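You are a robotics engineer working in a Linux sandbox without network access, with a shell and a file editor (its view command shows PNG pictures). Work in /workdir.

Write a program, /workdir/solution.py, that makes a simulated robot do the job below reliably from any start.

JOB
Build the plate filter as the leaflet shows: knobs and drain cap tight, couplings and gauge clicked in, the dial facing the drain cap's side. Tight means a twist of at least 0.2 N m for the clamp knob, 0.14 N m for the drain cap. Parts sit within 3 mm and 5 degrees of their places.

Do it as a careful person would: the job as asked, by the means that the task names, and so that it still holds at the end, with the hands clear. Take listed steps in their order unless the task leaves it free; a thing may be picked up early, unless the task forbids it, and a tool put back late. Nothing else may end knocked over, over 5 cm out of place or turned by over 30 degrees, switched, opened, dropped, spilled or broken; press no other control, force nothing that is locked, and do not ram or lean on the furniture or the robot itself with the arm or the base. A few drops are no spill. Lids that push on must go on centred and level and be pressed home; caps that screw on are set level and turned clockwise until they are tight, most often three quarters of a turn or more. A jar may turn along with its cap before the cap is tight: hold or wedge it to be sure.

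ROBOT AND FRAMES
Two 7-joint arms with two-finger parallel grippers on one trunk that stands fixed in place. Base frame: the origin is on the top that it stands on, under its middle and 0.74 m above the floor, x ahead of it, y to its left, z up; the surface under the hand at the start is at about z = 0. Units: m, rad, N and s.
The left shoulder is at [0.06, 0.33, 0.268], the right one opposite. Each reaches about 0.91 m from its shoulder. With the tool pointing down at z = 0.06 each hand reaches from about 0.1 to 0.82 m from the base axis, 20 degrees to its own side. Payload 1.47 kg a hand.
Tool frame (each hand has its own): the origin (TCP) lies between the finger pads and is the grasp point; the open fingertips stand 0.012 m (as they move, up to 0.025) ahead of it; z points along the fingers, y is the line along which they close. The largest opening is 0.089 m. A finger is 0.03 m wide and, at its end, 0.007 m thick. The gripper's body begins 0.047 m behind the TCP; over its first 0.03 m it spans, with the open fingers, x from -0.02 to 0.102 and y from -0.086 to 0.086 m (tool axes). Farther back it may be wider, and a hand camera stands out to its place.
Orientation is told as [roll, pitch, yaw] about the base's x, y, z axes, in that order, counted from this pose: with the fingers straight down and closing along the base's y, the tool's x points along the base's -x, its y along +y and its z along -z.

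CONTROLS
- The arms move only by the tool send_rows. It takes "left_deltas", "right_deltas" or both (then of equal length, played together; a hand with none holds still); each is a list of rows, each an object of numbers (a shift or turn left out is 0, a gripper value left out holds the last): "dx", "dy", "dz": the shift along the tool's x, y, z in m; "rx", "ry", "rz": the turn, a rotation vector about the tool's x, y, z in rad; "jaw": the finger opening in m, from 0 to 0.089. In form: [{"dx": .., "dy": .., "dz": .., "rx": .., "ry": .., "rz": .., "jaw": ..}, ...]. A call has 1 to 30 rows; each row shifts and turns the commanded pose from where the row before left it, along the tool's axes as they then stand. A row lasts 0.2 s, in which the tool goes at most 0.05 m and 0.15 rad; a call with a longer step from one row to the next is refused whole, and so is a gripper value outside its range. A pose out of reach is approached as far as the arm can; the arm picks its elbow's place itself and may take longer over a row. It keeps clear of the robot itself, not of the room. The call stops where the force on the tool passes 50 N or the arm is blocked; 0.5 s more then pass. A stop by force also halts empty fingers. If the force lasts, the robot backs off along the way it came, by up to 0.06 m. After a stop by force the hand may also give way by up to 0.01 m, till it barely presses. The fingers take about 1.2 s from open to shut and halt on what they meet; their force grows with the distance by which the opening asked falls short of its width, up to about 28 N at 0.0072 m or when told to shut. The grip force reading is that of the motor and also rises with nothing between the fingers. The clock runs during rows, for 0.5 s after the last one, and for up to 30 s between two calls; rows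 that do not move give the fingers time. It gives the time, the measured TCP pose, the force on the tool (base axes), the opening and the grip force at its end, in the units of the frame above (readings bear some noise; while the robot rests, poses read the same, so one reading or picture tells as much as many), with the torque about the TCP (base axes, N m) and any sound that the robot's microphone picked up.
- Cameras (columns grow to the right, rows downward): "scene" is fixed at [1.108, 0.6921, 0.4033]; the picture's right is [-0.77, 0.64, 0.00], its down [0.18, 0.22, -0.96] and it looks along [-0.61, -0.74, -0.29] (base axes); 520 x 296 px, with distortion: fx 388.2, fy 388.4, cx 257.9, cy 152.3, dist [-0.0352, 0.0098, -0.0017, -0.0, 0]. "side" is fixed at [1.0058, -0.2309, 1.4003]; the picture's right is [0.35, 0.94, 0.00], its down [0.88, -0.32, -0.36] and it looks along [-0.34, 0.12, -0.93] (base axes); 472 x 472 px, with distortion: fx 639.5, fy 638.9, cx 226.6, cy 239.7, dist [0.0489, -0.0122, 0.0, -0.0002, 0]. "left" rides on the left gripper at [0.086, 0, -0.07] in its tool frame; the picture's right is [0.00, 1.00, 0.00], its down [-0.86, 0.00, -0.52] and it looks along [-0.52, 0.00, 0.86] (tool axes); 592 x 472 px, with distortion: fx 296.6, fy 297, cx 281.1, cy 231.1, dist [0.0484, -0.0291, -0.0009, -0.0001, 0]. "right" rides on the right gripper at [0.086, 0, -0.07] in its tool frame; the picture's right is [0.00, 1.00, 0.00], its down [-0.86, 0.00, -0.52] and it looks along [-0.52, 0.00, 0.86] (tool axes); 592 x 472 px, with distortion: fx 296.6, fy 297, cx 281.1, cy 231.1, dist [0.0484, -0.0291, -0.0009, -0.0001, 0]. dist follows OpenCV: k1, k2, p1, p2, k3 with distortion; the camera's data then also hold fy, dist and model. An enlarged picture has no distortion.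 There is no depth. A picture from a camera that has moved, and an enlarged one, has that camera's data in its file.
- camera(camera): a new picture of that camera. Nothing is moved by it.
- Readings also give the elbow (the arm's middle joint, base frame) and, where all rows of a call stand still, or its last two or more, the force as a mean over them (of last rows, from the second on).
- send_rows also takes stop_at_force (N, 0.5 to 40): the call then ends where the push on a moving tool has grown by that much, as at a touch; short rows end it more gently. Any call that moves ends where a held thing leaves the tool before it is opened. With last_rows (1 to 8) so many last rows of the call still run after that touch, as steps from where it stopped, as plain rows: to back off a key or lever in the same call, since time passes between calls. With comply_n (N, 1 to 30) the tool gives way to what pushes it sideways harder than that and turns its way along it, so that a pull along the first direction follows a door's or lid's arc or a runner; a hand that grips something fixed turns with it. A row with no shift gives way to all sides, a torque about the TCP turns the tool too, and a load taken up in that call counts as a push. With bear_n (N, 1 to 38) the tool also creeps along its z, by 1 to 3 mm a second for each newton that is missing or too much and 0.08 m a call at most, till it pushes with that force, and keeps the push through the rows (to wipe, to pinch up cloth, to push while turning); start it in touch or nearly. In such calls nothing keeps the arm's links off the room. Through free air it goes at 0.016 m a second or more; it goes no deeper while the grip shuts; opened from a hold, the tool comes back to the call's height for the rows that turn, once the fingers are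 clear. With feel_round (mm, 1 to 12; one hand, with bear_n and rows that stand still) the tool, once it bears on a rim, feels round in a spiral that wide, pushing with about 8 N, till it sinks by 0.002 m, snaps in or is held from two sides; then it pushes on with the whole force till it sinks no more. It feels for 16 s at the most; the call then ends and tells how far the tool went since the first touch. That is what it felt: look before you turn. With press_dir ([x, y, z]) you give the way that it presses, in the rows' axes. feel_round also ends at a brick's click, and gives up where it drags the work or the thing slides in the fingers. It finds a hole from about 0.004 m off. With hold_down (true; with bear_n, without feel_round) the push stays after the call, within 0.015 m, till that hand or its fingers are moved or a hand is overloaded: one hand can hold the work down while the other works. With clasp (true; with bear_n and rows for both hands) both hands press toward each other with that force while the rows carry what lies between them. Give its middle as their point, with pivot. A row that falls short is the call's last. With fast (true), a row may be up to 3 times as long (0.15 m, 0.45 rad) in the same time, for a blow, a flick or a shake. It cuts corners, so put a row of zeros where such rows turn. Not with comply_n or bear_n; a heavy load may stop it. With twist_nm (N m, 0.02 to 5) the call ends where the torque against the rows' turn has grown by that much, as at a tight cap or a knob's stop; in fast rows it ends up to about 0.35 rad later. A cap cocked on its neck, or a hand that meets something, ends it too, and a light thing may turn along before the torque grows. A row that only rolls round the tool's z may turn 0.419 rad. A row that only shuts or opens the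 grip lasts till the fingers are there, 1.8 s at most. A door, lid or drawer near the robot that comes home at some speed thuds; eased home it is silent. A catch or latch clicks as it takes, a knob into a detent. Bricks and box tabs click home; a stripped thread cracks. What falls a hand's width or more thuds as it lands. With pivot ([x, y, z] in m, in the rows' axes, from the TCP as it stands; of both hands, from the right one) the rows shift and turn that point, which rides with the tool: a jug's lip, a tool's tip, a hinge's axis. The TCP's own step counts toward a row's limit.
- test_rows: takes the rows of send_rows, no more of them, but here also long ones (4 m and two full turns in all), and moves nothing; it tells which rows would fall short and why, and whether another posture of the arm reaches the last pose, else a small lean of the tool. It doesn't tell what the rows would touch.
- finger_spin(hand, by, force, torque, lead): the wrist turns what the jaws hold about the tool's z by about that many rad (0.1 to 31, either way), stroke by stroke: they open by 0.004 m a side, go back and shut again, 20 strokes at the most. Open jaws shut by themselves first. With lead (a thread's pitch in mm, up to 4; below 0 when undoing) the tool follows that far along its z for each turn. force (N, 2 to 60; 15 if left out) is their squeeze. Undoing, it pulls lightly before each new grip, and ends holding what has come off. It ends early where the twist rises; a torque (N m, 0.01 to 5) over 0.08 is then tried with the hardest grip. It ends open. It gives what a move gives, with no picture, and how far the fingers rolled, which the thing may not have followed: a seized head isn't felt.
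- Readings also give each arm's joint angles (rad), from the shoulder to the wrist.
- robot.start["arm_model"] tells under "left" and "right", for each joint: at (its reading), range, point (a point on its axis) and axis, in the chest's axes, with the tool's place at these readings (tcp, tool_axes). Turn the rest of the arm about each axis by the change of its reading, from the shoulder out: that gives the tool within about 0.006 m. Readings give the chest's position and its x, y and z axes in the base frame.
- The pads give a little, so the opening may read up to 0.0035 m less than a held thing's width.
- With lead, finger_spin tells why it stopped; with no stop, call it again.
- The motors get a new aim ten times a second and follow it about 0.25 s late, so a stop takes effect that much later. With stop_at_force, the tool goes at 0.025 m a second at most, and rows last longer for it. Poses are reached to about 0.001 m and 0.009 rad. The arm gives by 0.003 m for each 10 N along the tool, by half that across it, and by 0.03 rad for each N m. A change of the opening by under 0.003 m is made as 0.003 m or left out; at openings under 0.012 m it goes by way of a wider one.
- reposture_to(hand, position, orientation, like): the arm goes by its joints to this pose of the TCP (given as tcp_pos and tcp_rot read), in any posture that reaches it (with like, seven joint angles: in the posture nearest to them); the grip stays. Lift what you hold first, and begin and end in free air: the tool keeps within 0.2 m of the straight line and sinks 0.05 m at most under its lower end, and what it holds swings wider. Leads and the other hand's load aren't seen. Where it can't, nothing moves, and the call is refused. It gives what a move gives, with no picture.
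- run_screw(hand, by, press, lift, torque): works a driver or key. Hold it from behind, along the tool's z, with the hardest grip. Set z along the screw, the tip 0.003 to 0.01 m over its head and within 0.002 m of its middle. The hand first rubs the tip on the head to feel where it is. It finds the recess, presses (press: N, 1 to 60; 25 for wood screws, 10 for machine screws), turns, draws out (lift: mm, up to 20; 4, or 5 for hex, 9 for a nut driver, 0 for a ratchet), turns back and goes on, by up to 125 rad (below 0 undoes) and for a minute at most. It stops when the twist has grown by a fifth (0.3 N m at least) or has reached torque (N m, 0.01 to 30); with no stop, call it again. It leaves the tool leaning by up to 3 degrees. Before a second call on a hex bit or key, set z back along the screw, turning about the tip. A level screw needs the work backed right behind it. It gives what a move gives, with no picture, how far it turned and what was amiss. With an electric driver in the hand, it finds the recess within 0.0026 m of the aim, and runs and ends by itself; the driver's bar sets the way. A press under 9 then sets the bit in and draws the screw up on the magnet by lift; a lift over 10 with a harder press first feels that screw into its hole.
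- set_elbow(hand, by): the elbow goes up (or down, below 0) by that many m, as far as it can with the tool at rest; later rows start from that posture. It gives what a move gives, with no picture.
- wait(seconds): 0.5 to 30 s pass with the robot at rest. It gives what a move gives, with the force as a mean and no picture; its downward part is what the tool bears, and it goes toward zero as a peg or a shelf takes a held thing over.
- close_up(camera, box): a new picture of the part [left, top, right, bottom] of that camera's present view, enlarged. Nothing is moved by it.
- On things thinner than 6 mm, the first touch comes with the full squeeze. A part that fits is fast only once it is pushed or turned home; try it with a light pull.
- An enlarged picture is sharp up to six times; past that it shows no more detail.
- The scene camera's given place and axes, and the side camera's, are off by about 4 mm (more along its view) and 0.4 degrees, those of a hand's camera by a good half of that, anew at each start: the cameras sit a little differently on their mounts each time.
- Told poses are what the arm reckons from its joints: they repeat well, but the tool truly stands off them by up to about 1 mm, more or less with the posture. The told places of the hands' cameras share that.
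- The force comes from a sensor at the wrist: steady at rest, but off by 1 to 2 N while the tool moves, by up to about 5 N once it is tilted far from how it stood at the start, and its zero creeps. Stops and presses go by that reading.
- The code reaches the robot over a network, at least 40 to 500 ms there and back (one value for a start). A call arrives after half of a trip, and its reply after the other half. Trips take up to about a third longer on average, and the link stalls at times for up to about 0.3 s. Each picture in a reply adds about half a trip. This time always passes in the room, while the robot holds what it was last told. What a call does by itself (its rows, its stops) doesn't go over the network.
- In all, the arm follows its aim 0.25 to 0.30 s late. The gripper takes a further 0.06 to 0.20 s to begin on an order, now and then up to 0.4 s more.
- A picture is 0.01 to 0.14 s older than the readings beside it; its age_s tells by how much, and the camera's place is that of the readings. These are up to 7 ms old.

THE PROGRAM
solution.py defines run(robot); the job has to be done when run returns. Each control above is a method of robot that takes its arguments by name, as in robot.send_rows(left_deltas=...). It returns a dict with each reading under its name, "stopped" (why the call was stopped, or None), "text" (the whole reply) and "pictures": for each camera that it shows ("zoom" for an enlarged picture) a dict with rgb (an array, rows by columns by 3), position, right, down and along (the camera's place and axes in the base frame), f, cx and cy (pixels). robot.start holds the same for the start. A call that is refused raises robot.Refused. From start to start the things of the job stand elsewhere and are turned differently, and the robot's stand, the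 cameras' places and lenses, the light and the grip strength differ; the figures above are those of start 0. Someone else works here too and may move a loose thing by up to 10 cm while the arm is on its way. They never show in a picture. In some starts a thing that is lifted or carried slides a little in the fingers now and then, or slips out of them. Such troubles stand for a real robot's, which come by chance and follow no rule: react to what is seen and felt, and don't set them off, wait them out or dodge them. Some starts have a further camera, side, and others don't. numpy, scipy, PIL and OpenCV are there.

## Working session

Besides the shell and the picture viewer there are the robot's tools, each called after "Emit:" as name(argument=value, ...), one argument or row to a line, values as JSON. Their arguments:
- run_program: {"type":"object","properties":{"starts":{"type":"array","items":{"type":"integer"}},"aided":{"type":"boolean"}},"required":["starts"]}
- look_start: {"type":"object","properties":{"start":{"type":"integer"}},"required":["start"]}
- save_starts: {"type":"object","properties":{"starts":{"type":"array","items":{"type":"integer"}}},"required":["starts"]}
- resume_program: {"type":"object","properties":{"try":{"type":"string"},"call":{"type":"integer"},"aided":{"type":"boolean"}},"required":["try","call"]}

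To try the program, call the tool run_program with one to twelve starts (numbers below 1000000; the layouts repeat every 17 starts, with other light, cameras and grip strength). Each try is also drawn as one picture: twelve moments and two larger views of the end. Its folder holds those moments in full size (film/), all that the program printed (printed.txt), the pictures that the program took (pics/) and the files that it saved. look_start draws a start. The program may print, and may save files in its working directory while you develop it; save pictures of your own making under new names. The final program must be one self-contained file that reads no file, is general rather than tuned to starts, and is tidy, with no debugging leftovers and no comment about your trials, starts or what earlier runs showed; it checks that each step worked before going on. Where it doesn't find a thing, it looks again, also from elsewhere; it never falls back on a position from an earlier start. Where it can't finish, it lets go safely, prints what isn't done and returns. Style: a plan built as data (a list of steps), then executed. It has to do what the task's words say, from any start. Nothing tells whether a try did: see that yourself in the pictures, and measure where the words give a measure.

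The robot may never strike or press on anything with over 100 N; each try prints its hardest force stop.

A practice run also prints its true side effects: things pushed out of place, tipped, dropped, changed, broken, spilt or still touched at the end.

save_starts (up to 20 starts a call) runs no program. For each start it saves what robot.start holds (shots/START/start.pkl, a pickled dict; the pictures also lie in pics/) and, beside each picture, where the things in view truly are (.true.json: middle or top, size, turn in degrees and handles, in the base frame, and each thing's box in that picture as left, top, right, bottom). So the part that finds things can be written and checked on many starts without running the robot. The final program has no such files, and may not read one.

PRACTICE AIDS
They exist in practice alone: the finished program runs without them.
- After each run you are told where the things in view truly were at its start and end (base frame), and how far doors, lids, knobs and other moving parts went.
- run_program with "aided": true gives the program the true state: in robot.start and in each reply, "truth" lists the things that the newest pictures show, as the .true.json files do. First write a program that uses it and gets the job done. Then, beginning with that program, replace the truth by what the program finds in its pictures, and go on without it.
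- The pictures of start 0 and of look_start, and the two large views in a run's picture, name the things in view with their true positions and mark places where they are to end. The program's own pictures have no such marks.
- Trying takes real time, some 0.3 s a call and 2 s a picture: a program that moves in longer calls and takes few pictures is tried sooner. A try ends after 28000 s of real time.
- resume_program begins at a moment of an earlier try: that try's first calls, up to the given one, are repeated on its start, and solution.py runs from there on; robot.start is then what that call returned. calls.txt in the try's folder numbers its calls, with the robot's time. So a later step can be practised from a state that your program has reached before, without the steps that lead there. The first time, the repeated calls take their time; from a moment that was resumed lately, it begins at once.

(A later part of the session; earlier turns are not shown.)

```bash
cd /workdir; ls -la . src; wc -l src/*; nproc; free -g
```

```text
.:
total 100
drwxr-xr-x  9 agent agent 4096 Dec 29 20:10 .
drwxr-xr-x 22 root  root  4096 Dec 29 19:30 ..
drwxr-xr-x  2 agent agent 4096 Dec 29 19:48 __pycache__
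-rw-r--r--  1 agent agent 2095 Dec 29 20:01 col.py
-rw-r--r--  1 agent agent 2042 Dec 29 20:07 dev.py
-rw-r--r--  1 agent agent 7168 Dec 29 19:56 dims.py
-rw-r--r--  1 agent agent 5795 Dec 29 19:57 dims2.py
-rw-r--r--  1 agent agent 1835 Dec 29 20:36 ex.py
-rw-r--r--  1 agent agent 1211 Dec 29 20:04 fx.py
-rw-r--r--  1 agent agent  554 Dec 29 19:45 mont.py
drwxr-xr-x  2 agent agent 4096 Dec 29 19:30 pics
drwxr-xr-x 23 agent agent 4096 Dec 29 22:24 runs
drwxr-xr-x 39 agent agent 4096 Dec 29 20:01 shots
-rw-r--r--  1 agent agent 1149 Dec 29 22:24 solution.py
drwxr-xr-x  2 agent agent 4096 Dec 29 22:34 src
drwxr-xr-x  3 agent agent 4096 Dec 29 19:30 start0
-rw-r--r--  1 agent agent  785 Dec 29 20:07 t1.py
-rw-r--r--  1 agent agent 1717 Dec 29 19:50 tri.py
-rw-r--r--  1 agent agent  854 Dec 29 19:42 tt.py
drwxr-xr-x  2 agent agent 4096 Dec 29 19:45 v
-rw-r--r--  1 agent agent 2472 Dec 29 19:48 xl.py

src:
total 64
drwxr-xr-x 2 agent agent  4096 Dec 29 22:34 .
drwxr-xr-x 9 agent agent  4096 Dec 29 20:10 ..
-rw-r--r-- 1 agent agent  1655 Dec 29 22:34 a_geometry.py
-rw-r--r-- 1 agent agent 11554 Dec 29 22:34 b_shapes.py
-rw-r--r-- 1 agent agent  8148 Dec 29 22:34 c_fit.py
-rw-r--r-- 1 agent agent 11723 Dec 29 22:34 d_search.py
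-rw-r--r-- 1 agent agent  8446 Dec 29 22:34 e_arm.py
-rw-r--r-- 1 agent agent  6653 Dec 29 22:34 f_clutter.py
   78 src/a_geometry.py
  260 src/b_shapes.py
  157 src/c_fit.py
  214 src/d_search.py
  182 src/e_arm.py
  137 src/f_clutter.py
 1028 total
2
               total        used        free      shared  buff/cache   available
Mem:               3           0           3           0           0           3
Swap:              0           0           0
```

```bash
cd /workdir; cat src/a_geometry.py src/b_shapes.py
```

```text
import itertools
from dataclasses import dataclass
from functools import cached_property

import cv2
import numpy as np
from scipy.spatial.transform import Rotation

MM = 0.001
X, Y, Z = np.eye(3)


# ---------------------------------------------------------------- geometry

def unit(v):
    return v / np.maximum(np.linalg.norm(v, axis=-1, keepdims=True), 1e-12)


def turn(rotvec):
    return Rotation.from_rotvec(rotvec).as_matrix()


def rotvec_of(R):
    return Rotation.from_matrix(R).as_rotvec()


def frame(R=np.eye(3), p=(0, 0, 0)):
    T = np.eye(4)
    T[:3, :3], T[:3, 3] = R, p
    return T


def shifted(T, by):
    return frame(T[:3, :3], T[:3, 3] + by)


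def raised(T, by):
    return shifted(T, Z * by)


def spun(T, angle):
    """A pose turned about its own z."""
    return T @ frame(turn(Z * angle))


def inverse(T):
    return frame(T[:3, :3].T, -T[:3, :3].T @ T[:3, 3])


def apply(T, points):
    return np.asarray(points) @ T[:3, :3].T + T[:3, 3]


def heading(angle):
    return np.array([np.cos(angle), np.sin(angle), 0.0])


def angle_between(a, b):
    return float(np.arccos(np.clip(unit(a) @ unit(b), -1, 1)))


def swing(a, b):
    """The shortest rotation that takes direction a to direction b."""
    return turn(unit(np.cross(a, b)) * angle_between(a, b))


def axes_from(z, y):
    """Right-handed axes with this z, and a y as near as can be to the one given."""
    x = unit(np.cross(y, z))
    return np.column_stack([x, np.cross(unit(z), x), unit(z)])


def flat_distance(a, b):
    return float(np.hypot(a[0] - b[0], a[1] - b[1]))


def spread(count, whole=2 * np.pi):
    return np.arange(count) * whole / count


# ---------------------------------------------------------------- shapes of the kit

def circle(radius, centre=(0, 0), lobes=0, depth=0.0):
    a = np.linspace(0, 2 * np.pi, int(np.clip(radius * 3.3, 20, 72)), endpoint=False)
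    r = radius + depth * np.cos(lobes * a)
    return np.column_stack([r * np.cos(a), r * np.sin(a)]) + centre


def lozenge(waist, end, span, count=96):
    """Outline round a middle circle and two end circles that lie on the y axis."""
    points = np.vstack([circle(waist), circle(end, (0, span)), circle(end, (0, -span))])
    hull = points[cv2.convexHull(points.astype(np.float32), returnPoints=False)[:, 0]]
    hull = np.vstack([hull, hull[:1]])
    run = np.concatenate([[0], np.cumsum(np.linalg.norm(np.diff(hull, axis=0), axis=1))])
    at = np.linspace(0, run[-1], count, endpoint=False)
    return np.column_stack([np.interp(at, run, hull[:, k]) for k in (0, 1)])


def rectangle(x0, x1, y0, y1, per_side=14):
    corners = np.array([(x0, y0), (x1, y0), (x1, y1), (x0, y1), (x0, y0)], float)
    return np.vstack([np.linspace(a, b, per_side, endpoint=False) for a, b in itertools.pairwise(corners)])


class Shape:
    """A thing as solids and visible edges. It is described in mm, z up as built, and kept in m."""

    def __init__(self, middle):
        self.middle = Z * middle * MM
        self.cones, self.prisms, self.bores = [], [], []
        self.points, self.tangents, self.skin = np.empty((0, 3)), np.empty((0, 3)), np.empty((0, 3))

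    def edge(self, outline, height, place=np.eye(4)):
        points = apply(place, np.column_stack([outline, np.full(len(outline), height)]) * MM)
        self.points = np.vstack([self.points, points])
        self.tangents = np.vstack([self.tangents, unit(np.roll(points, -1, 0) - np.roll(points, 1, 0))])
        return self

    def cone(self, r0, h0, r1, h1, place=np.eye(4), outlined=True):
        self.cones.append((place, r0 * MM, h0 * MM, r1 * MM, h1 * MM, outlined))
        for t in np.linspace(0, 1, 2 + int((h1 - h0) / 5)):
            ring = circle(r0 + t * (r1 - r0))[::2]
            ring = np.column_stack([ring, np.full(len(ring), h0 + t * (h1 - h0))])
            self.skin = np.vstack([self.skin, apply(place, ring * MM)])
        return self

    def bore(self, radius, height, centre=(0, 0)):
        """A hole's edge at the bottom of its chamfer."""
        self.bores.append((np.array(centre) * MM, radius * MM, height * MM))
        return self.edge(circle(radius, centre), height)

    def prism(self, outline, h0, h1):
        side = np.roll(outline, -1, 0) - outline
        normals = unit(np.column_stack([side[:, 1], -side[:, 0]]))
        normals *= np.sign(np.sum(normals * (outline - outline.mean(0)), axis=1))[:, None]
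        normals = np.unique(normals[::3].round(5), axis=0)
        self.prisms.append((normals, np.max(outline @ normals.T, axis=0) * MM, h0 * MM, h1 * MM))
        for h in (h0, h1):
            self.skin = np.vstack([self.skin, np.column_stack([outline, np.full(len(outline), h)]) * MM])
        return self

    @cached_property
    def reach(self):
        """The radius of a ball round the middle that holds it all."""
        return np.linalg.norm(self.skin - self.middle, axis=1).max()

    def distance(self, points):
        """Signed distance from the solids, short rather than long near their corners."""
        d = np.full(points.shape[:-1], np.inf)
        for place, r0, h0, r1, h1, _ in self.cones:
            q = (points - place[:3, 3]) @ place[:3, :3]
            h = q[..., 2]
            side = np.hypot(q[..., 0], q[..., 1]) - (r0 + (r1 - r0) * np.clip((h - h0) / (h1 - h0), 0, 1))
            d = np.minimum(d, np.maximum(side, np.maximum(h0 - h, h - h1)))
        for normals, offsets, h0, h1 in self.prisms:
            h = points[..., 2]
            side = np.max(points[..., :2] @ normals.T - offsets, axis=-1)
            d = np.minimum(d, np.maximum(side, np.maximum(h0 - h, h - h1)))
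        return d

    def hides(self, points, eye, skip=0.5 * MM):
        steps = np.concatenate([skip * 1.7 ** np.arange(5), np.arange(7, 75, 4) * MM])
        rays = points[:, None] + unit(eye - points)[:, None] * steps[None, :, None]
        inside = self.distance(rays) < -0.12 * MM
        for centre, radius, height in self.bores:
            rise = rays[..., 2] - height
            inside &= (rise < 0) | (np.linalg.norm(rays[..., :2] - centre, axis=-1) > radius + rise)
        return np.any(inside, axis=1)

    def edges_from(self, eye):
        """All edge points with their tangents: the fixed edges, and the outlines of the round parts."""
        points, tangents = [self.points], [self.tangents]
        for place, r0, h0, r1, h1, outlined in self.cones:
            e = (eye - place[:3, 3]) @ place[:3, :3]
            slope = (r1 - r0) / (h1 - h0)
            cosine = (r0 + slope * (e[2] - h0)) / max(np.hypot(e[0], e[1]), 1e-9)
            if not outlined or abs(cosine) > 0.9:
                continue
            count = int(np.clip((h1 - h0) / (1.6 * MM), 2, 20))
            t = (np.arange(count)[:, None] + 0.5) / count
            for sign in (-1, 1):
                out = heading(np.arctan2(e[1], e[0]) + sign * np.arccos(cosine))
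                a, b = apply(place, [out * r0 + Z * h0, out * r1 + Z * h1])
                points.append(a + t * (b - a))
                tangents.append(np.tile(unit(b - a), (count, 1)))
        return np.vstack(points), np.vstack(tangents)


def at(x, y):
    return frame(p=(x * MM, y * MM, 0))


ROD_SPAN, ROD_TOP, PEDESTAL_TOP = 42, 125, 29.7
PORT_X, PORT_SPAN, PORT_TOP, NIPPLE_TOP, BASE_TOP = 66, 62, 36.5, 32.5, 21
LAYER, PLATE_FLOOR, HEAD_THICKNESS, HEAD_TOP, PLUG = 14, 8, 14, 30, 14.2
MAT = (-127, 198, -416, 420)
MAT_THICKNESS = 8
SIDEWAYS = frame(turn(Y * np.pi / 2), Z * 54 * MM)


def base_shape():
    """The base, from the mat's top midway between the rods; x points to the drain's side."""
    s = Shape(20)
    for outline, foot, top in ((rectangle(-37.6, 85.4, -83.5, 83.5), 0, BASE_TOP),
                               (rectangle(-27.8, 27.8, -55.8, 55.8), BASE_TOP, PEDESTAL_TOP)):
        s.prism(outline, foot, top - 0.8).edge(outline, top - 0.7)
    for side in (-1, 1):
        port, rod = at(PORT_X, side * PORT_SPAN), at(0, side * ROD_SPAN)
        s.cone(10.9, BASE_TOP, 10.9, PORT_TOP, port).edge(circle(10.9), PORT_TOP, port).edge(circle(10.9), BASE_TOP, port)
        s.bore(5.4, PORT_TOP - 1.5, (PORT_X, side * PORT_SPAN))
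        s.cone(3.8, PEDESTAL_TOP, 3.8, ROD_TOP - 1.2, rod).edge(circle(3), ROD_TOP, rod)
    nipple = at(PORT_X, 0)
    s.cone(8, BASE_TOP, 8, NIPPLE_TOP - 1, nipple)
    return s.edge(circle(6.75), NIPPLE_TOP, nipple).edge(circle(4), NIPPLE_TOP, nipple)


def mat_shape():
    """The mat with its cups, pad pedestals and plate rails, in the base's frame."""
    s = Shape(0).prism(rectangle(*MAT, per_side=150), -MAT_THICKNESS, 0)
    for x, y in ((-90, 150), (-90, 220), (-50, 310)):
        s.cone(10, 0, 10, 16, at(x, y))
    for x, y in ((65, 150), (65, 230), (145, 150), (145, 230), (145, 310)):
        s.cone(16, 0, 16, 8, at(x, y))
    for x, y, side in itertools.product((-65, 35, 135), (-335, -190), (-24, 24)):
        s.prism(rectangle(x - 26, x + 26, y + side - 2.5, y + side + 2.5, per_side=9), 0, 7)
    return s


def room_shape():
    """What the hands keep out of: the bench top, the higher bench at the left, the clutter at the back right."""
    s = Shape(0).prism(rectangle(-700, 245, -900, 700, per_side=3), -60, -MAT_THICKNESS)
    s.prism(rectangle(-700, 500, 505, 1200, per_side=60), -60, 175)
    s.prism(rectangle(-700, 500, 560, 1200, per_side=60), 175, 250)
    return s.prism(rectangle(-400, -145, -600, -290, per_side=24), -10, 70)


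def leaflet_shape():
    """The leaflet's board, upright on the middle of its lower edge, facing x."""
    s = Shape(150)
    for h in range(0, 297, 27):
        s.prism(rectangle(-12, 0, -210, 210, per_side=24), h, h + 27)
    s.prisms = [s.prisms[0][:2] + (0, 297 * MM)]
    return s


def flange(thickness, middle):
    outline = lozenge(27.9, 11.9, ROD_SPAN)
    s = Shape(middle).prism(outline, 0, thickness).edge(outline, thickness - 0.3).edge(outline, 0.3)
    for side in (-1, 1):
        s.edge(circle(4.7, (0, side * ROD_SPAN)), thickness)
    return s


def plate_shape():
    s = flange(PLATE_FLOOR, 5).cone(27.5, PLATE_FLOOR, 27.5, 10.5, outlined=False)
    return s.edge(circle(27.8), 10.8).edge(circle(25.2), 11)


def head_shape():
    s = flange(HEAD_THICKNESS, 10).cone(11, HEAD_THICKNESS, 11, HEAD_TOP)
    return s.edge(circle(11), HEAD_TOP).edge(circle(6.8), HEAD_TOP).bore(5.4, HEAD_TOP - 1.5)


def pad_shape():
    return Shape(3).cone(22.9, 0.7, 22.9, 5.3).edge(circle(22.9), 5.3).edge(circle(22.9), 0.7)


def knob_shape():
    s = Shape(20).cone(8.4, 0, 8.4, 19.5).cone(12.5, 19.5, 12.5, 29.5, outlined=False)
    s.edge(circle(8.4), 0).edge(circle(8.4), 3.5).edge(circle(12.4, lobes=6, depth=1.18), 30)
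    for height in (19.5, 28.5):
        star = circle(13.9, lobes=6, depth=1.18)
        s.edge(star, height)
        s.skin = np.vstack([s.skin, s.points[-len(star):]])
    return s


def cap_shape():
    return Shape(8.5).cone(13.3, 0, 13.3, 16).edge(circle(12.4), 16.8).edge(circle(13.3), 0).edge(circle(13.3), 16)


def plug(s):
    return s.cone(2.8, 0, 4.9, 2.7).cone(4.9, 2.7, 4.9, PLUG).edge(circle(2.8), 0)


def coupling_shape():
    s = plug(Shape(21.2)).cone(10, PLUG + 0.6, 10, 27.6).edge(circle(9.5), PLUG).edge(circle(9.5), 28.2)
    for height in (28.2, 35.1, 42.1):
        s.cone(5.1, height, 4.1, height + 7).edge(circle(5.1), height)
    return s.edge(circle(4.1), 49.1)


def gauge_shape():
    """The gauge, its dial facing x."""
    s = plug(Shape(45)).cone(7.8, PLUG, 7.8, 35).edge(circle(7.8), PLUG).cone(20, -7.6, 20, 7.6, SIDEWAYS)
    for side in (-1, 1):
        s.edge(circle(20), side * 7.6, SIDEWAYS).edge(circle(18.6), side * 9.1, SIDEWAYS)
    return s


BASE, MAT_SHAPE, ROOM, LEAFLET = base_shape(), mat_shape(), room_shape(), leaflet_shape()
LEAFLET_LEAN = frame(turn(-Y * np.radians(30)))


@dataclass(eq=False)
class Kind:
    name: str
    family: str
    shape: Shape
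    count: int
    colours: tuple
    painted: tuple        # radius, foot and top (mm) of a stretch of the axis that has these colours
    blob: tuple           # least and greatest area (mm^2) of a patch of these colours that may be this kind


PLATE, PAD, COUPLING = plate_shape(), pad_shape(), coupling_shape()
KINDS = {k.name: k for k in (
    Kind("feed plate", "plate", PLATE, 3, ("orange",), (22, 8, 9), (900, 9000)),
    Kind("drain plate", "plate", PLATE, 2, ("white",), (22, 8, 9), (900, 9000)),
    Kind("coarse pad", "pad", PAD, 2, ("brown",), (20, 5, 6), (500, 5000)),
    Kind("fine pad", "pad", PAD, 3, ("white",), (20, 5, 6), (500, 5000)),
    Kind("head", "head", head_shape(), 1, ("white", "steel", "grey"), (24, 13, 14), (900, 9000)),
    Kind("knob", "knob", knob_shape(), 2, ("grey", "black"), (11, 20, 30), (60, 1700)),
    Kind("drain cap", "cap", cap_shape(), 1, ("yellow",), (11, 5, 16), (200, 1600)),
    Kind("red coupling", "coupling", COUPLING, 1, ("red",), (8.5, 16, 26), (70, 900)),
    Kind("blue coupling", "coupling", COUPLING, 1, ("blue",), (8.5, 16, 26), (70, 900)),
    Kind("gauge", "gauge", gauge_shape(), 1, ("yellow",), (5, 15, 30), (80, 900)),
)}


@dataclass(eq=False)
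class Part:
    kind: Kind
    pose: np.ndarray
    score: float = 0.0

    @property
    def middle(self):
        return apply(self.pose, self.kind.shape.middle)
```

```bash
cd /workdir; cat src/c_fit.py src/d_search.py
```

```text
# ---------------------------------------------------------------- fitting shapes to pictures

def fingertip(opening):
    """How far the fingertips stand ahead of the TCP at this opening."""
    return float(np.sqrt(0.0547 ** 2 - (opening / 2 - 0.0095) ** 2)) - 0.0294


def finger_boxes(opening):
    """The fingers and their links as (middle, half size) in the tool frame."""
    tip, w = fingertip(opening), opening / 2
    spans = [((-0.015, w, tip - 0.04), (0.015, w + 0.007, tip)),
             ((-0.009, w, tip - 0.04), (0.009, w + 0.013, tip - 0.007)),
             ((-0.014, w, -0.05), (0.014, w + 0.02, tip - 0.035)),
             ((-0.007, w, -0.08), (0.007, w + 0.046, tip - 0.05))]
    return [((np.add(lo, hi) / 2) * (1, side, 1), np.subtract(hi, lo) / 2) for lo, hi in spans for side in (-1, 1)]


class View:
    """An undistorted picture of a hand camera, with the hand's pose and opening when it was taken."""

    def __init__(self, picture, mount_error, tool, opening, gains=1.0):
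        self.rgb = np.asarray(picture["rgb"])
        self.f, self.centre = picture["f"], np.array([picture["cx"], picture["cy"]])
        axes = np.column_stack([picture["right"], picture["down"], picture["along"]])
        self.told = frame(Rotation.from_matrix(axes).as_matrix(), picture["position"])
        self.camera = self.told @ mount_error
        self.tool, self.opening = tool, opening
        self.tones = cv2.GaussianBlur(np.sqrt(self.rgb.astype(np.float32) + 4), (0, 0), 0.9)
        self.in_the_way, self.gains, self.labels, self.maps = [], gains, None, None

    @property
    def eye(self):
        return self.camera[:3, 3]

    def project(self, points):
        q = apply(inverse(self.camera), points)
        depth = np.maximum(q[..., 2], 1e-3)
        return self.f * q[..., :2] / depth[..., None] + self.centre, depth

    def on_level(self, pixels, height):
        """Where the rays of these pixels meet a level plane."""
        q = (np.asarray(pixels, float) - self.centre) / self.f
        rays = np.concatenate([q, np.ones_like(q[..., :1])], axis=-1) @ self.camera[:3, :3].T
        return self.eye + rays * ((height - self.eye[2]) / np.minimum(rays[..., 2:], -1e-3))

    def shows(self, points):
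        """Which points lie in the picture, hidden neither by a finger nor by a known thing."""
        pixels, _ = self.project(points)
        seen = np.all((pixels > 3) & (pixels < np.array(self.rgb.shape[1::-1]) - 4), axis=1)
        to_tool = inverse(self.tool)
        eye = apply(to_tool, self.eye)
        rays = apply(to_tool, points) - eye + 1e-9
        for middle, half in finger_boxes(self.opening + 2 * MM):
            half = half + (MM, 0, MM)
            a, b = (middle - half - eye) / rays, (middle + half - eye) / rays
            near, far = np.minimum(a, b).max(axis=1), np.maximum(a, b).min(axis=1)
            seen &= ~((near < far) & (near < 1))
        for shape, pose in self.in_the_way:
            q, e = apply(inverse(pose), points), apply(inverse(pose), self.eye)
            way = unit(e - q)
            nearest = np.maximum(np.sum((shape.middle - q) * way, axis=1), 0)
            close = seen & (np.linalg.norm(q + way * nearest[:, None] - shape.middle, axis=1) < shape.reach)
            steps = np.maximum(nearest[close, None] + np.arange(-shape.reach, shape.reach, 4 * MM), 2.5 * MM)
            seen[close] = np.all(shape.distance(q[close, None] + way[close, None] * steps[..., None]) > 0.3 * MM, axis=1)
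        return seen

    def sample(self, image, pixels):
        pixels = pixels.astype(np.float32)
        return cv2.remap(image, pixels[..., 0], pixels[..., 1], cv2.INTER_LINEAR, borderMode=cv2.BORDER_REPLICATE)


class EdgeMatch:
    """A shape's visible edge points in one view, each with the picture's edges found across it."""

    PEAKS = 5

    def __init__(self, shape, pose, view, reach):
        self.view = view
        eye = apply(inverse(pose), view.eye)
        points, tangents = shape.edges_from(eye)
        keep = view.shows(apply(pose, points))
        keep[keep] = ~shape.hides(points[keep], eye)
        self.points = points[keep]
        self.count = len(self.points)
        if not self.count:
            return
        pixels, depth = view.project(apply(pose, self.points))
        along = unit(view.project(apply(pose, self.points + 1e-4 * tangents[keep]))[0] - pixels)
        self.normals = along[:, ::-1] * (1, -1)
        self.pixel_size = depth / view.f
        half = int(np.clip(reach / np.median(self.pixel_size), 5, 70))
        across = pixels[:, None] + np.arange(-half, half + 1)[None, :, None] * self.normals[:, None]
        profile = sum(view.sample(view.tones, across + k * along[:, None]) for k in (-2, -1, 0, 1, 2)) / 5
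        slope = np.linalg.norm(profile[:, 2:] - profile[:, :-2], axis=2) / 2
        a, b, c = slope[:, :-2], slope[:, 1:-1], slope[:, 2:]
        peaks = np.where((b >= a) & (b > c), b, 0)
        best = np.argsort(-peaks, axis=1)[:, :self.PEAKS]
        a, b, c, peaks = (np.take_along_axis(m, best, 1) for m in (a, b, c, peaks))
        offsets = best + 2 - half + np.clip((a - c) / np.minimum(2 * (a - 2 * b + c), -1e-6), -0.5, 0.5)
        self.found = np.sum(pixels * self.normals, axis=1)[:, None] + offsets
        self.strength = peaks ** 2 / (peaks ** 2 + 0.25 ** 2) * (0.6 + 0.4 * peaks / (peaks.max(1, keepdims=True) + 1e-6))

    def pull(self, pose, scale):
        """Per point: how far off the picture's edge is (m), how sure that is, and the way it is measured."""
        world = apply(pose, self.points)
        pixels, _ = self.view.project(world)
        gaps = (self.found - np.sum(pixels * self.normals, axis=1)[:, None]) * self.pixel_size[:, None]
        scale = np.maximum(scale, 0.8 * self.pixel_size)[:, None]
        votes = self.strength * np.exp(-0.5 * (gaps / scale) ** 2)
        total = votes.sum(axis=1)
        slant = -np.sum(self.normals * (pixels - self.view.centre), axis=1) / self.view.f
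        way = np.column_stack([self.normals, slant]) @ self.view.camera[:3, :3].T
        return np.sum(votes * gaps, axis=1) / (total + 1e-9), total / (total + 0.2), votes.max(axis=1), world, way


COARSE = (3 * MM, 1.6 * MM, 0.8 * MM, 0.4 * MM, 0.25 * MM)
FINE = COARSE[1:]


def fit(shape, pose, views, slack, scales=COARSE, axes=np.eye(3), calibrate=False):
    """Move a shape's pose till its edges lie on those of the pictures. Gives the pose and a score, 0 to 1.

    slack holds how far the first guess may be off: three shifts and three turns along the axes given.
    With calibrate, the views' common camera mounting is corrected as well.
    """
    slack = np.concatenate([slack, [4 * MM] * 3, [0.008] * 3] if calibrate else [slack])
    basis = np.kron(np.eye(len(slack) // 3), axes)
    prior, gone, score = basis @ np.diag(slack ** -2.0) @ basis.T, np.zeros(len(slack)), 0.0
    for scale in scales:
        matches = [m for m in (EdgeMatch(shape, pose, v, 3 * scale) for v in views) if m.count]
        if sum(m.count for m in matches) < 15:
            return pose, 0.0
        for _ in range(5):
            middle = apply(pose, shape.middle)
            normal, push, support = prior, -prior @ gone, []
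            for m in matches:
                gap, weight, vote, world, way = m.pull(pose, scale)
                J = [way, np.cross(world - middle, way)]
                if calibrate:
                    camera = m.view.camera[:3, :3]
                    J += [-way @ camera, -np.cross(world - m.view.eye, way) @ camera]
                J = np.hstack(J)
                weight = weight / (2.5 * scale) ** 2
                normal = normal + J.T @ (J * weight[:, None])
                push = push + J.T @ (gap * weight)
                support.append(vote)
            step = np.linalg.solve(normal, push)
            gone += step
            R = turn(step[3:6])
            pose = frame(R, middle + step[:3] - R @ middle) @ pose
            if calibrate:
                for view in views:
                    view.camera = view.camera @ frame(turn(step[9:]), step[6:9])
            score = float(np.concatenate(support).mean())
    return pose, score


# ---------------------------------------------------------------- searching pictures

MAT_COLOUR = np.array([113.0, 145.0, 125.0])
PALETTE = (     # name, log(red / green), log(blue / green), green; with the mat brought to its own colour
    ("green", -0.25, -0.15, 145), ("green", -0.38, -0.2, 100), ("green", -0.32, -0.18, 55), ("green", -0.2, -0.12, 185),
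    ("orange", 0.46, -0.68, 138), ("orange", 0.62, -1.0, 90), ("brown", 0.25, -0.35, 131),
    ("yellow", 0.12, -0.8, 190), ("yellow", 0.17, -1.2, 110), ("yellow", 0.1, -0.9, 70),
    ("red", 0.75, -0.05, 80), ("red", 1.2, 0.0, 40), ("blue", -0.4, 0.45, 110), ("blue", -0.7, 0.8, 55),
    ("white", 0, -0.04, 225), ("steel", 0, 0, 135), ("grey", 0, 0.02, 82), ("black", -0.03, 0, 40),
)
COLOUR_NAMES = np.array([entry[0] for entry in PALETTE])


def colour_features(rgb):
    log = np.log(np.asarray(rgb, np.float32) + 2)
    return np.stack([log[..., 0] - log[..., 1], log[..., 2] - log[..., 1], 0.3 * log[..., 1]], axis=-1)


def colour_mask(view, names):
    if view.labels is None:
        features = colour_features(cv2.GaussianBlur(view.rgb.astype(np.float32), (0, 0), 1.0) * view.gains)
        centres = np.array([(r, b, 0.3 * np.log(g + 2)) for _, r, b, g in PALETTE], np.float32)
        view.labels = np.argmax(features @ centres.T - 0.5 * np.sum(centres ** 2, axis=1), axis=-1)
    return np.isin(COLOUR_NAMES, names)[view.labels].astype(np.uint8)


def mat_gains(views, base):
    """Channel gains that bring the mat, as one camera sees it, to its own colour."""
    grid = np.array(list(itertools.product(range(MAT[0] + 9, MAT[1], 12), range(MAT[2] + 9, MAT[3], 12), [0])))
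    points = apply(base, grid * MM)
    colours = np.vstack([v.sample(v.rgb, v.project(points)[0][None])[0][v.shows(points)] for v in views]).astype(float)
    green = colours[:, 1] > 0.54 * (colours[:, 0] + colours[:, 2])
    return (MAT_COLOUR / np.median(colours[green] if green.sum() > 50 else colours, axis=0)).astype(np.float32)


def patches(view, names, areas, height):
    """Where the patches of these colours lie, if their area (mm^2) suits."""
    mask = cv2.morphologyEx(colour_mask(view, names), cv2.MORPH_CLOSE, np.ones((3, 3)))
    _, _, stats, centres = cv2.connectedComponentsWithStats(mask)
    places = view.on_level(centres[1:], height)
    rays = places - view.eye
    depth = rays @ view.camera[:3, 2]
    area = stats[1:, cv2.CC_STAT_AREA] * (depth / view.f / MM) ** 2 * depth / np.abs(rays[:, 2])
    return places[(area > areas[0]) & (area < areas[1]) & view.shows(places)]


def edge_maps(view):
    """For eight directions: how clearly an edge runs across that direction near each pixel."""
    if view.maps is None:
        gx, gy = (cv2.Sobel(view.tones, cv2.CV_32F, *d, scale=1 / 8) for d in ((1, 0), (0, 1)))
        energy = [np.sum((gx * np.cos(a) + gy * np.sin(a)) ** 2, axis=2, dtype=np.float32) for a in np.arange(8) * np.pi / 8]
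        spread = max(0.8, 0.8 * MM * view.f / (view.eye[2] - 0.02))
        maps = [np.maximum(energy[k] - 3 * energy[k - 4], 0) for k in range(8)]
        view.maps = np.array([cv2.GaussianBlur(m / (m + 0.25 ** 2), (0, 0), spread) for m in maps])
    return view.maps


def sweep(shape, pose, views, shifts):
    """Score a shape at many shifts of a pose. Gives the best score and its pose."""
    total, count = np.zeros(len(shifts)), 0
    middle = apply(pose, shape.middle)
    for view in views:
        eye = apply(inverse(pose), view.eye)
        points, tangents = (a[::2] for a in shape.edges_from(eye))
        keep = ~shape.hides(points, eye)
        pixels = view.project(apply(pose, points[keep]))[0]
        along = view.project(apply(pose, points[keep] + 1e-4 * tangents[keep]))[0] - pixels
        direction = np.round(np.arctan2(-along[:, 0], along[:, 1]) / (np.pi / 8)).astype(int) % 8
        moves = view.project(middle + shifts)[0] - view.project(middle)[0]
        maps = edge_maps(view)
        u, v = (np.clip(np.rint(pixels[:, k] + moves[:, k, None]).astype(np.int32), 0, maps.shape[2 - k] - 1) for k in (0, 1))
        total += maps[direction, v, u].sum(axis=1)
        count += len(pixels)
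    best = np.argmax(total)
    return total[best] / max(count, 1), shifted(pose, shifts[best])


def shift_grid(reach, heights, step=2 * MM):
    run = np.arange(-reach, reach + step / 2, step)
    return np.array(list(itertools.product(run, run, heights)))


def rests(kind):
    """The ways that a kind of part can lie on a level top, as rotations."""
    upright, lying, over = np.eye(3), turn(Y * np.pi / 2), turn(Y * np.pi)
    leaning = turn(Y * np.radians(76))
    ways = {"plate": [(upright, 24, np.pi)], "head": [(upright, 24, np.pi)], "pad": [(upright, 1, 0)],
            "knob": [(upright, 4, np.pi / 3), (leaning @ turn(Z * np.pi / 6), 18, 2 * np.pi), (over, 4, np.pi / 3)],
            "cap": [(upright, 1, 0), (lying, 9, np.pi)],
            "coupling": [(lying, 24, 2 * np.pi)], "gauge": [(lying, 30, 2 * np.pi)]}[kind.family]
    return [turn(Z * yaw) @ R for R, count, whole in ways for yaw in spread(count, whole)]


def resting(kind, R, place, level):
    """The pose of a part that is turned by R and rests on a level, its coloured stretch over place."""
    _, foot, top = kind.painted
    pose = frame(R, place - R @ Z * (foot + top) / 2 * MM)
    return shifted(pose, Z * (level - apply(pose, kind.shape.skin)[:, 2].min()))


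def colour_share(kind, pose, views, colours=None, stretch=None):
    """How much of a stretch of the part's axis has the colours in the pictures."""
    radius, foot, top = stretch or kind.painted
    ring = circle(radius)[::2]
    points = apply(pose, np.array([(x, y, h) for x, y in ring for h in (foot, top)]) * MM)
    shares = []
    for view in views:
        if view.shows(points).mean() > 0.6:
            area = np.zeros(view.rgb.shape[:2], np.uint8)
            cv2.fillConvexPoly(area, cv2.convexHull(np.rint(view.project(points)[0]).astype(np.int32)), 1)
            shares.append(colour_mask(view, colours or kind.colours)[area > 0].mean())
    return float(np.mean(shares)) if shares else 0.0


def right_way_up(kind, pose, views):
    """The gauge's and the cap's outlines are the same both ways up: tell them by the face that shows."""
    if kind.family == "gauge":
        light = colour_share(kind, pose @ SIDEWAYS, views, ("white", "steel"), (13, -1, 1)) > 0.5
        if light != (pose[2, 0] > 0):
            return spun(pose, np.pi)
    return pose


LOOSE = np.array([5 * MM] * 3 + [0.15, 0.15, 0.2])


def recognise(kind, place, views, level, reach):
    """The best fit of a kind of part about a place, as a Part."""
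    views = [v for v in views if v.shows(place + 0.012 * np.array([X, Y, -X, -Y])).sum() >= 3]
    views = sorted(views, key=lambda v: np.linalg.norm(v.project(place)[0] - np.array(v.rgb.shape[1::-1]) / 2))[:3]
    if not views:
        return Part(kind, frame(p=place))
    shifts = shift_grid(reach, np.array([-8, -2, 3, 8]) * MM if len(views) > 1 else [0])
    guesses = sorted((sweep(kind.shape, resting(kind, R, place, level), views, shifts) for R in rests(kind)), key=lambda g: -g[0])
    parts = []
    for _, guess in guesses[:4]:
        pose, score = fit(kind.shape, guess, views, LOOSE, COARSE[1:4])
        share = colour_share(kind, pose, views)
        parts.append(Part(kind, right_way_up(kind, pose, views), score * min(1.0, share / 0.6)))
    return max(parts, key=lambda part: part.score)


def overlap(a, b):
    """Whether two parts would take up the same room."""
    return any(p.kind.shape.distance(apply(inverse(p.pose), q.middle)) < 5 * MM for p, q in ((a, b), (b, a)))


def find_parts(views, kinds, base, leaflet, known=(), least=0.42):
    """Search the pictures for loose parts of these kinds, best first, leaving out what is known."""
    level, found = base[2, 3], []
    for kind in kinds:
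        masks = {"head": [("white", "steel"), kind.colours], "knob": [("black",), kind.colours]}.get(kind.family, [kind.colours])
        places = [p for v in views for names in masks for p in patches(v, names, kind.blob, level + 0.012)]
        tried = []
        for place in places:
            x, y, _ = apply(inverse(base), place) / MM
            off_bench = not (MAT[0] - 150 < x < MAT[1] + 55 and MAT[2] - 70 < y < MAT[3] + 80)
            behind = leaflet is not None and np.all(np.abs(apply(inverse(leaflet), place)[:2] + (0.2, 0)) < (0.2, 0.215))
            on_port = kind.family == "coupling" and np.hypot(x - PORT_X, abs(y) - PORT_SPAN) < 16
            if off_bench or behind or on_port or any(flat_distance(place, p) < 0.008 for p in tried):
                continue
            if any(p.score > 0.6 and p.kind.shape.distance(apply(inverse(p.pose), place)) < 2 * MM
                   for p in (*known, *found) if kind.family != "head" or p.kind.family != "plate" or p in known):
                continue
            tried.append(place)
            on_base = BASE.distance(np.array([x, y, 10]) * MM) < 0
            part = recognise(kind, place, views, level + on_base * BASE_TOP * MM, 0.02 if kind.family == "head" else 0.012)
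            if part.score > least and BASE.distance(apply(inverse(base), part.middle)) > 2 * MM:
                found.append(part)
    chosen = []
    for part in sorted(found, key=lambda p: -p.score):
        if not any(overlap(part, other) for other in (*known, *chosen)):
            chosen.append(part)
    return chosen


def find_base(views):
    """The base's pose and its score, from a red and a blue patch that lie as far apart as its ports."""
    best = (None, 0.0)
    height = (MAT_THICKNESS + PORT_TOP - 5) * MM
    for view in views:
        for red, blue in itertools.product(*(patches(view, (name,), (80, 1100), height) for name in ("red", "blue"))):
            if abs(np.linalg.norm(blue - red) - 2 * PORT_SPAN * MM) < 0.012:
                R = axes_from(Z, blue - red)
                guess = frame(R, (red + blue) / 2 - R @ (PORT_X, 0, PORT_TOP - 5) * MM)
                trial = fit(BASE, guess, [view], np.array([5 * MM, 5 * MM, 2 * MM, 0.003, 0.003, 0.05]), COARSE[:3])
                best = max(best, trial, key=lambda t: t[1])
    return best


def find_leaflet(views, base):
    """The place of the leaflet's lower edge: light within the board's border, dark outside it. None if unseen."""
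    along, up = np.linspace(-200, 200, 17), np.array([15, 40, 70, 100])
    within = [(0, y, 7) for y in along] + [(0, side * 204, h) for side in (-1, 1) for h in up]
    within = apply(LEAFLET_LEAN, np.array(within) * MM)
    around = np.array([(7, y, 0) for y in along] + [(x, side * 217, 0) for side in (-1, 1) for x in (0, -8, -16, -24)]) * MM
    points, signs = np.vstack([within, around]), np.repeat([1.0, -1.0], len(within))
    shifts = np.array(list(itertools.product(np.arange(-330, -125, 4), np.arange(-200, 201, 8), [-MAT_THICKNESS]))) * MM
    light = [cv2.morphologyEx(colour_mask(v, ("white", "steel")), cv2.MORPH_CLOSE, np.ones((7, 7))) for v in views]
    best = (None, 0.45)
    for yaw in np.radians(np.arange(-24, 25, 1.5)):
        world = apply(base, (points @ turn(Z * yaw).T)[None] + shifts[:, None])
        votes, looks = np.zeros(world.shape[:2]), np.zeros(world.shape[:2])
        for view, mask in zip(views, light):
            u, v = np.rint(view.project(world)[0]).astype(int).transpose(2, 0, 1)
            seen = (u >= 0) & (u < mask.shape[1]) & (v >= 0) & (v < mask.shape[0])
            votes[seen] += mask[v[seen], u[seen]] - 0.5
            looks += seen
        score = np.mean(2 * signs * votes / np.maximum(looks, 1), axis=1)
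        if score.max() > best[1]:
            best = (base @ frame(turn(Z * yaw), shifts[np.argmax(score)]), score.max())
    return best[0]
```

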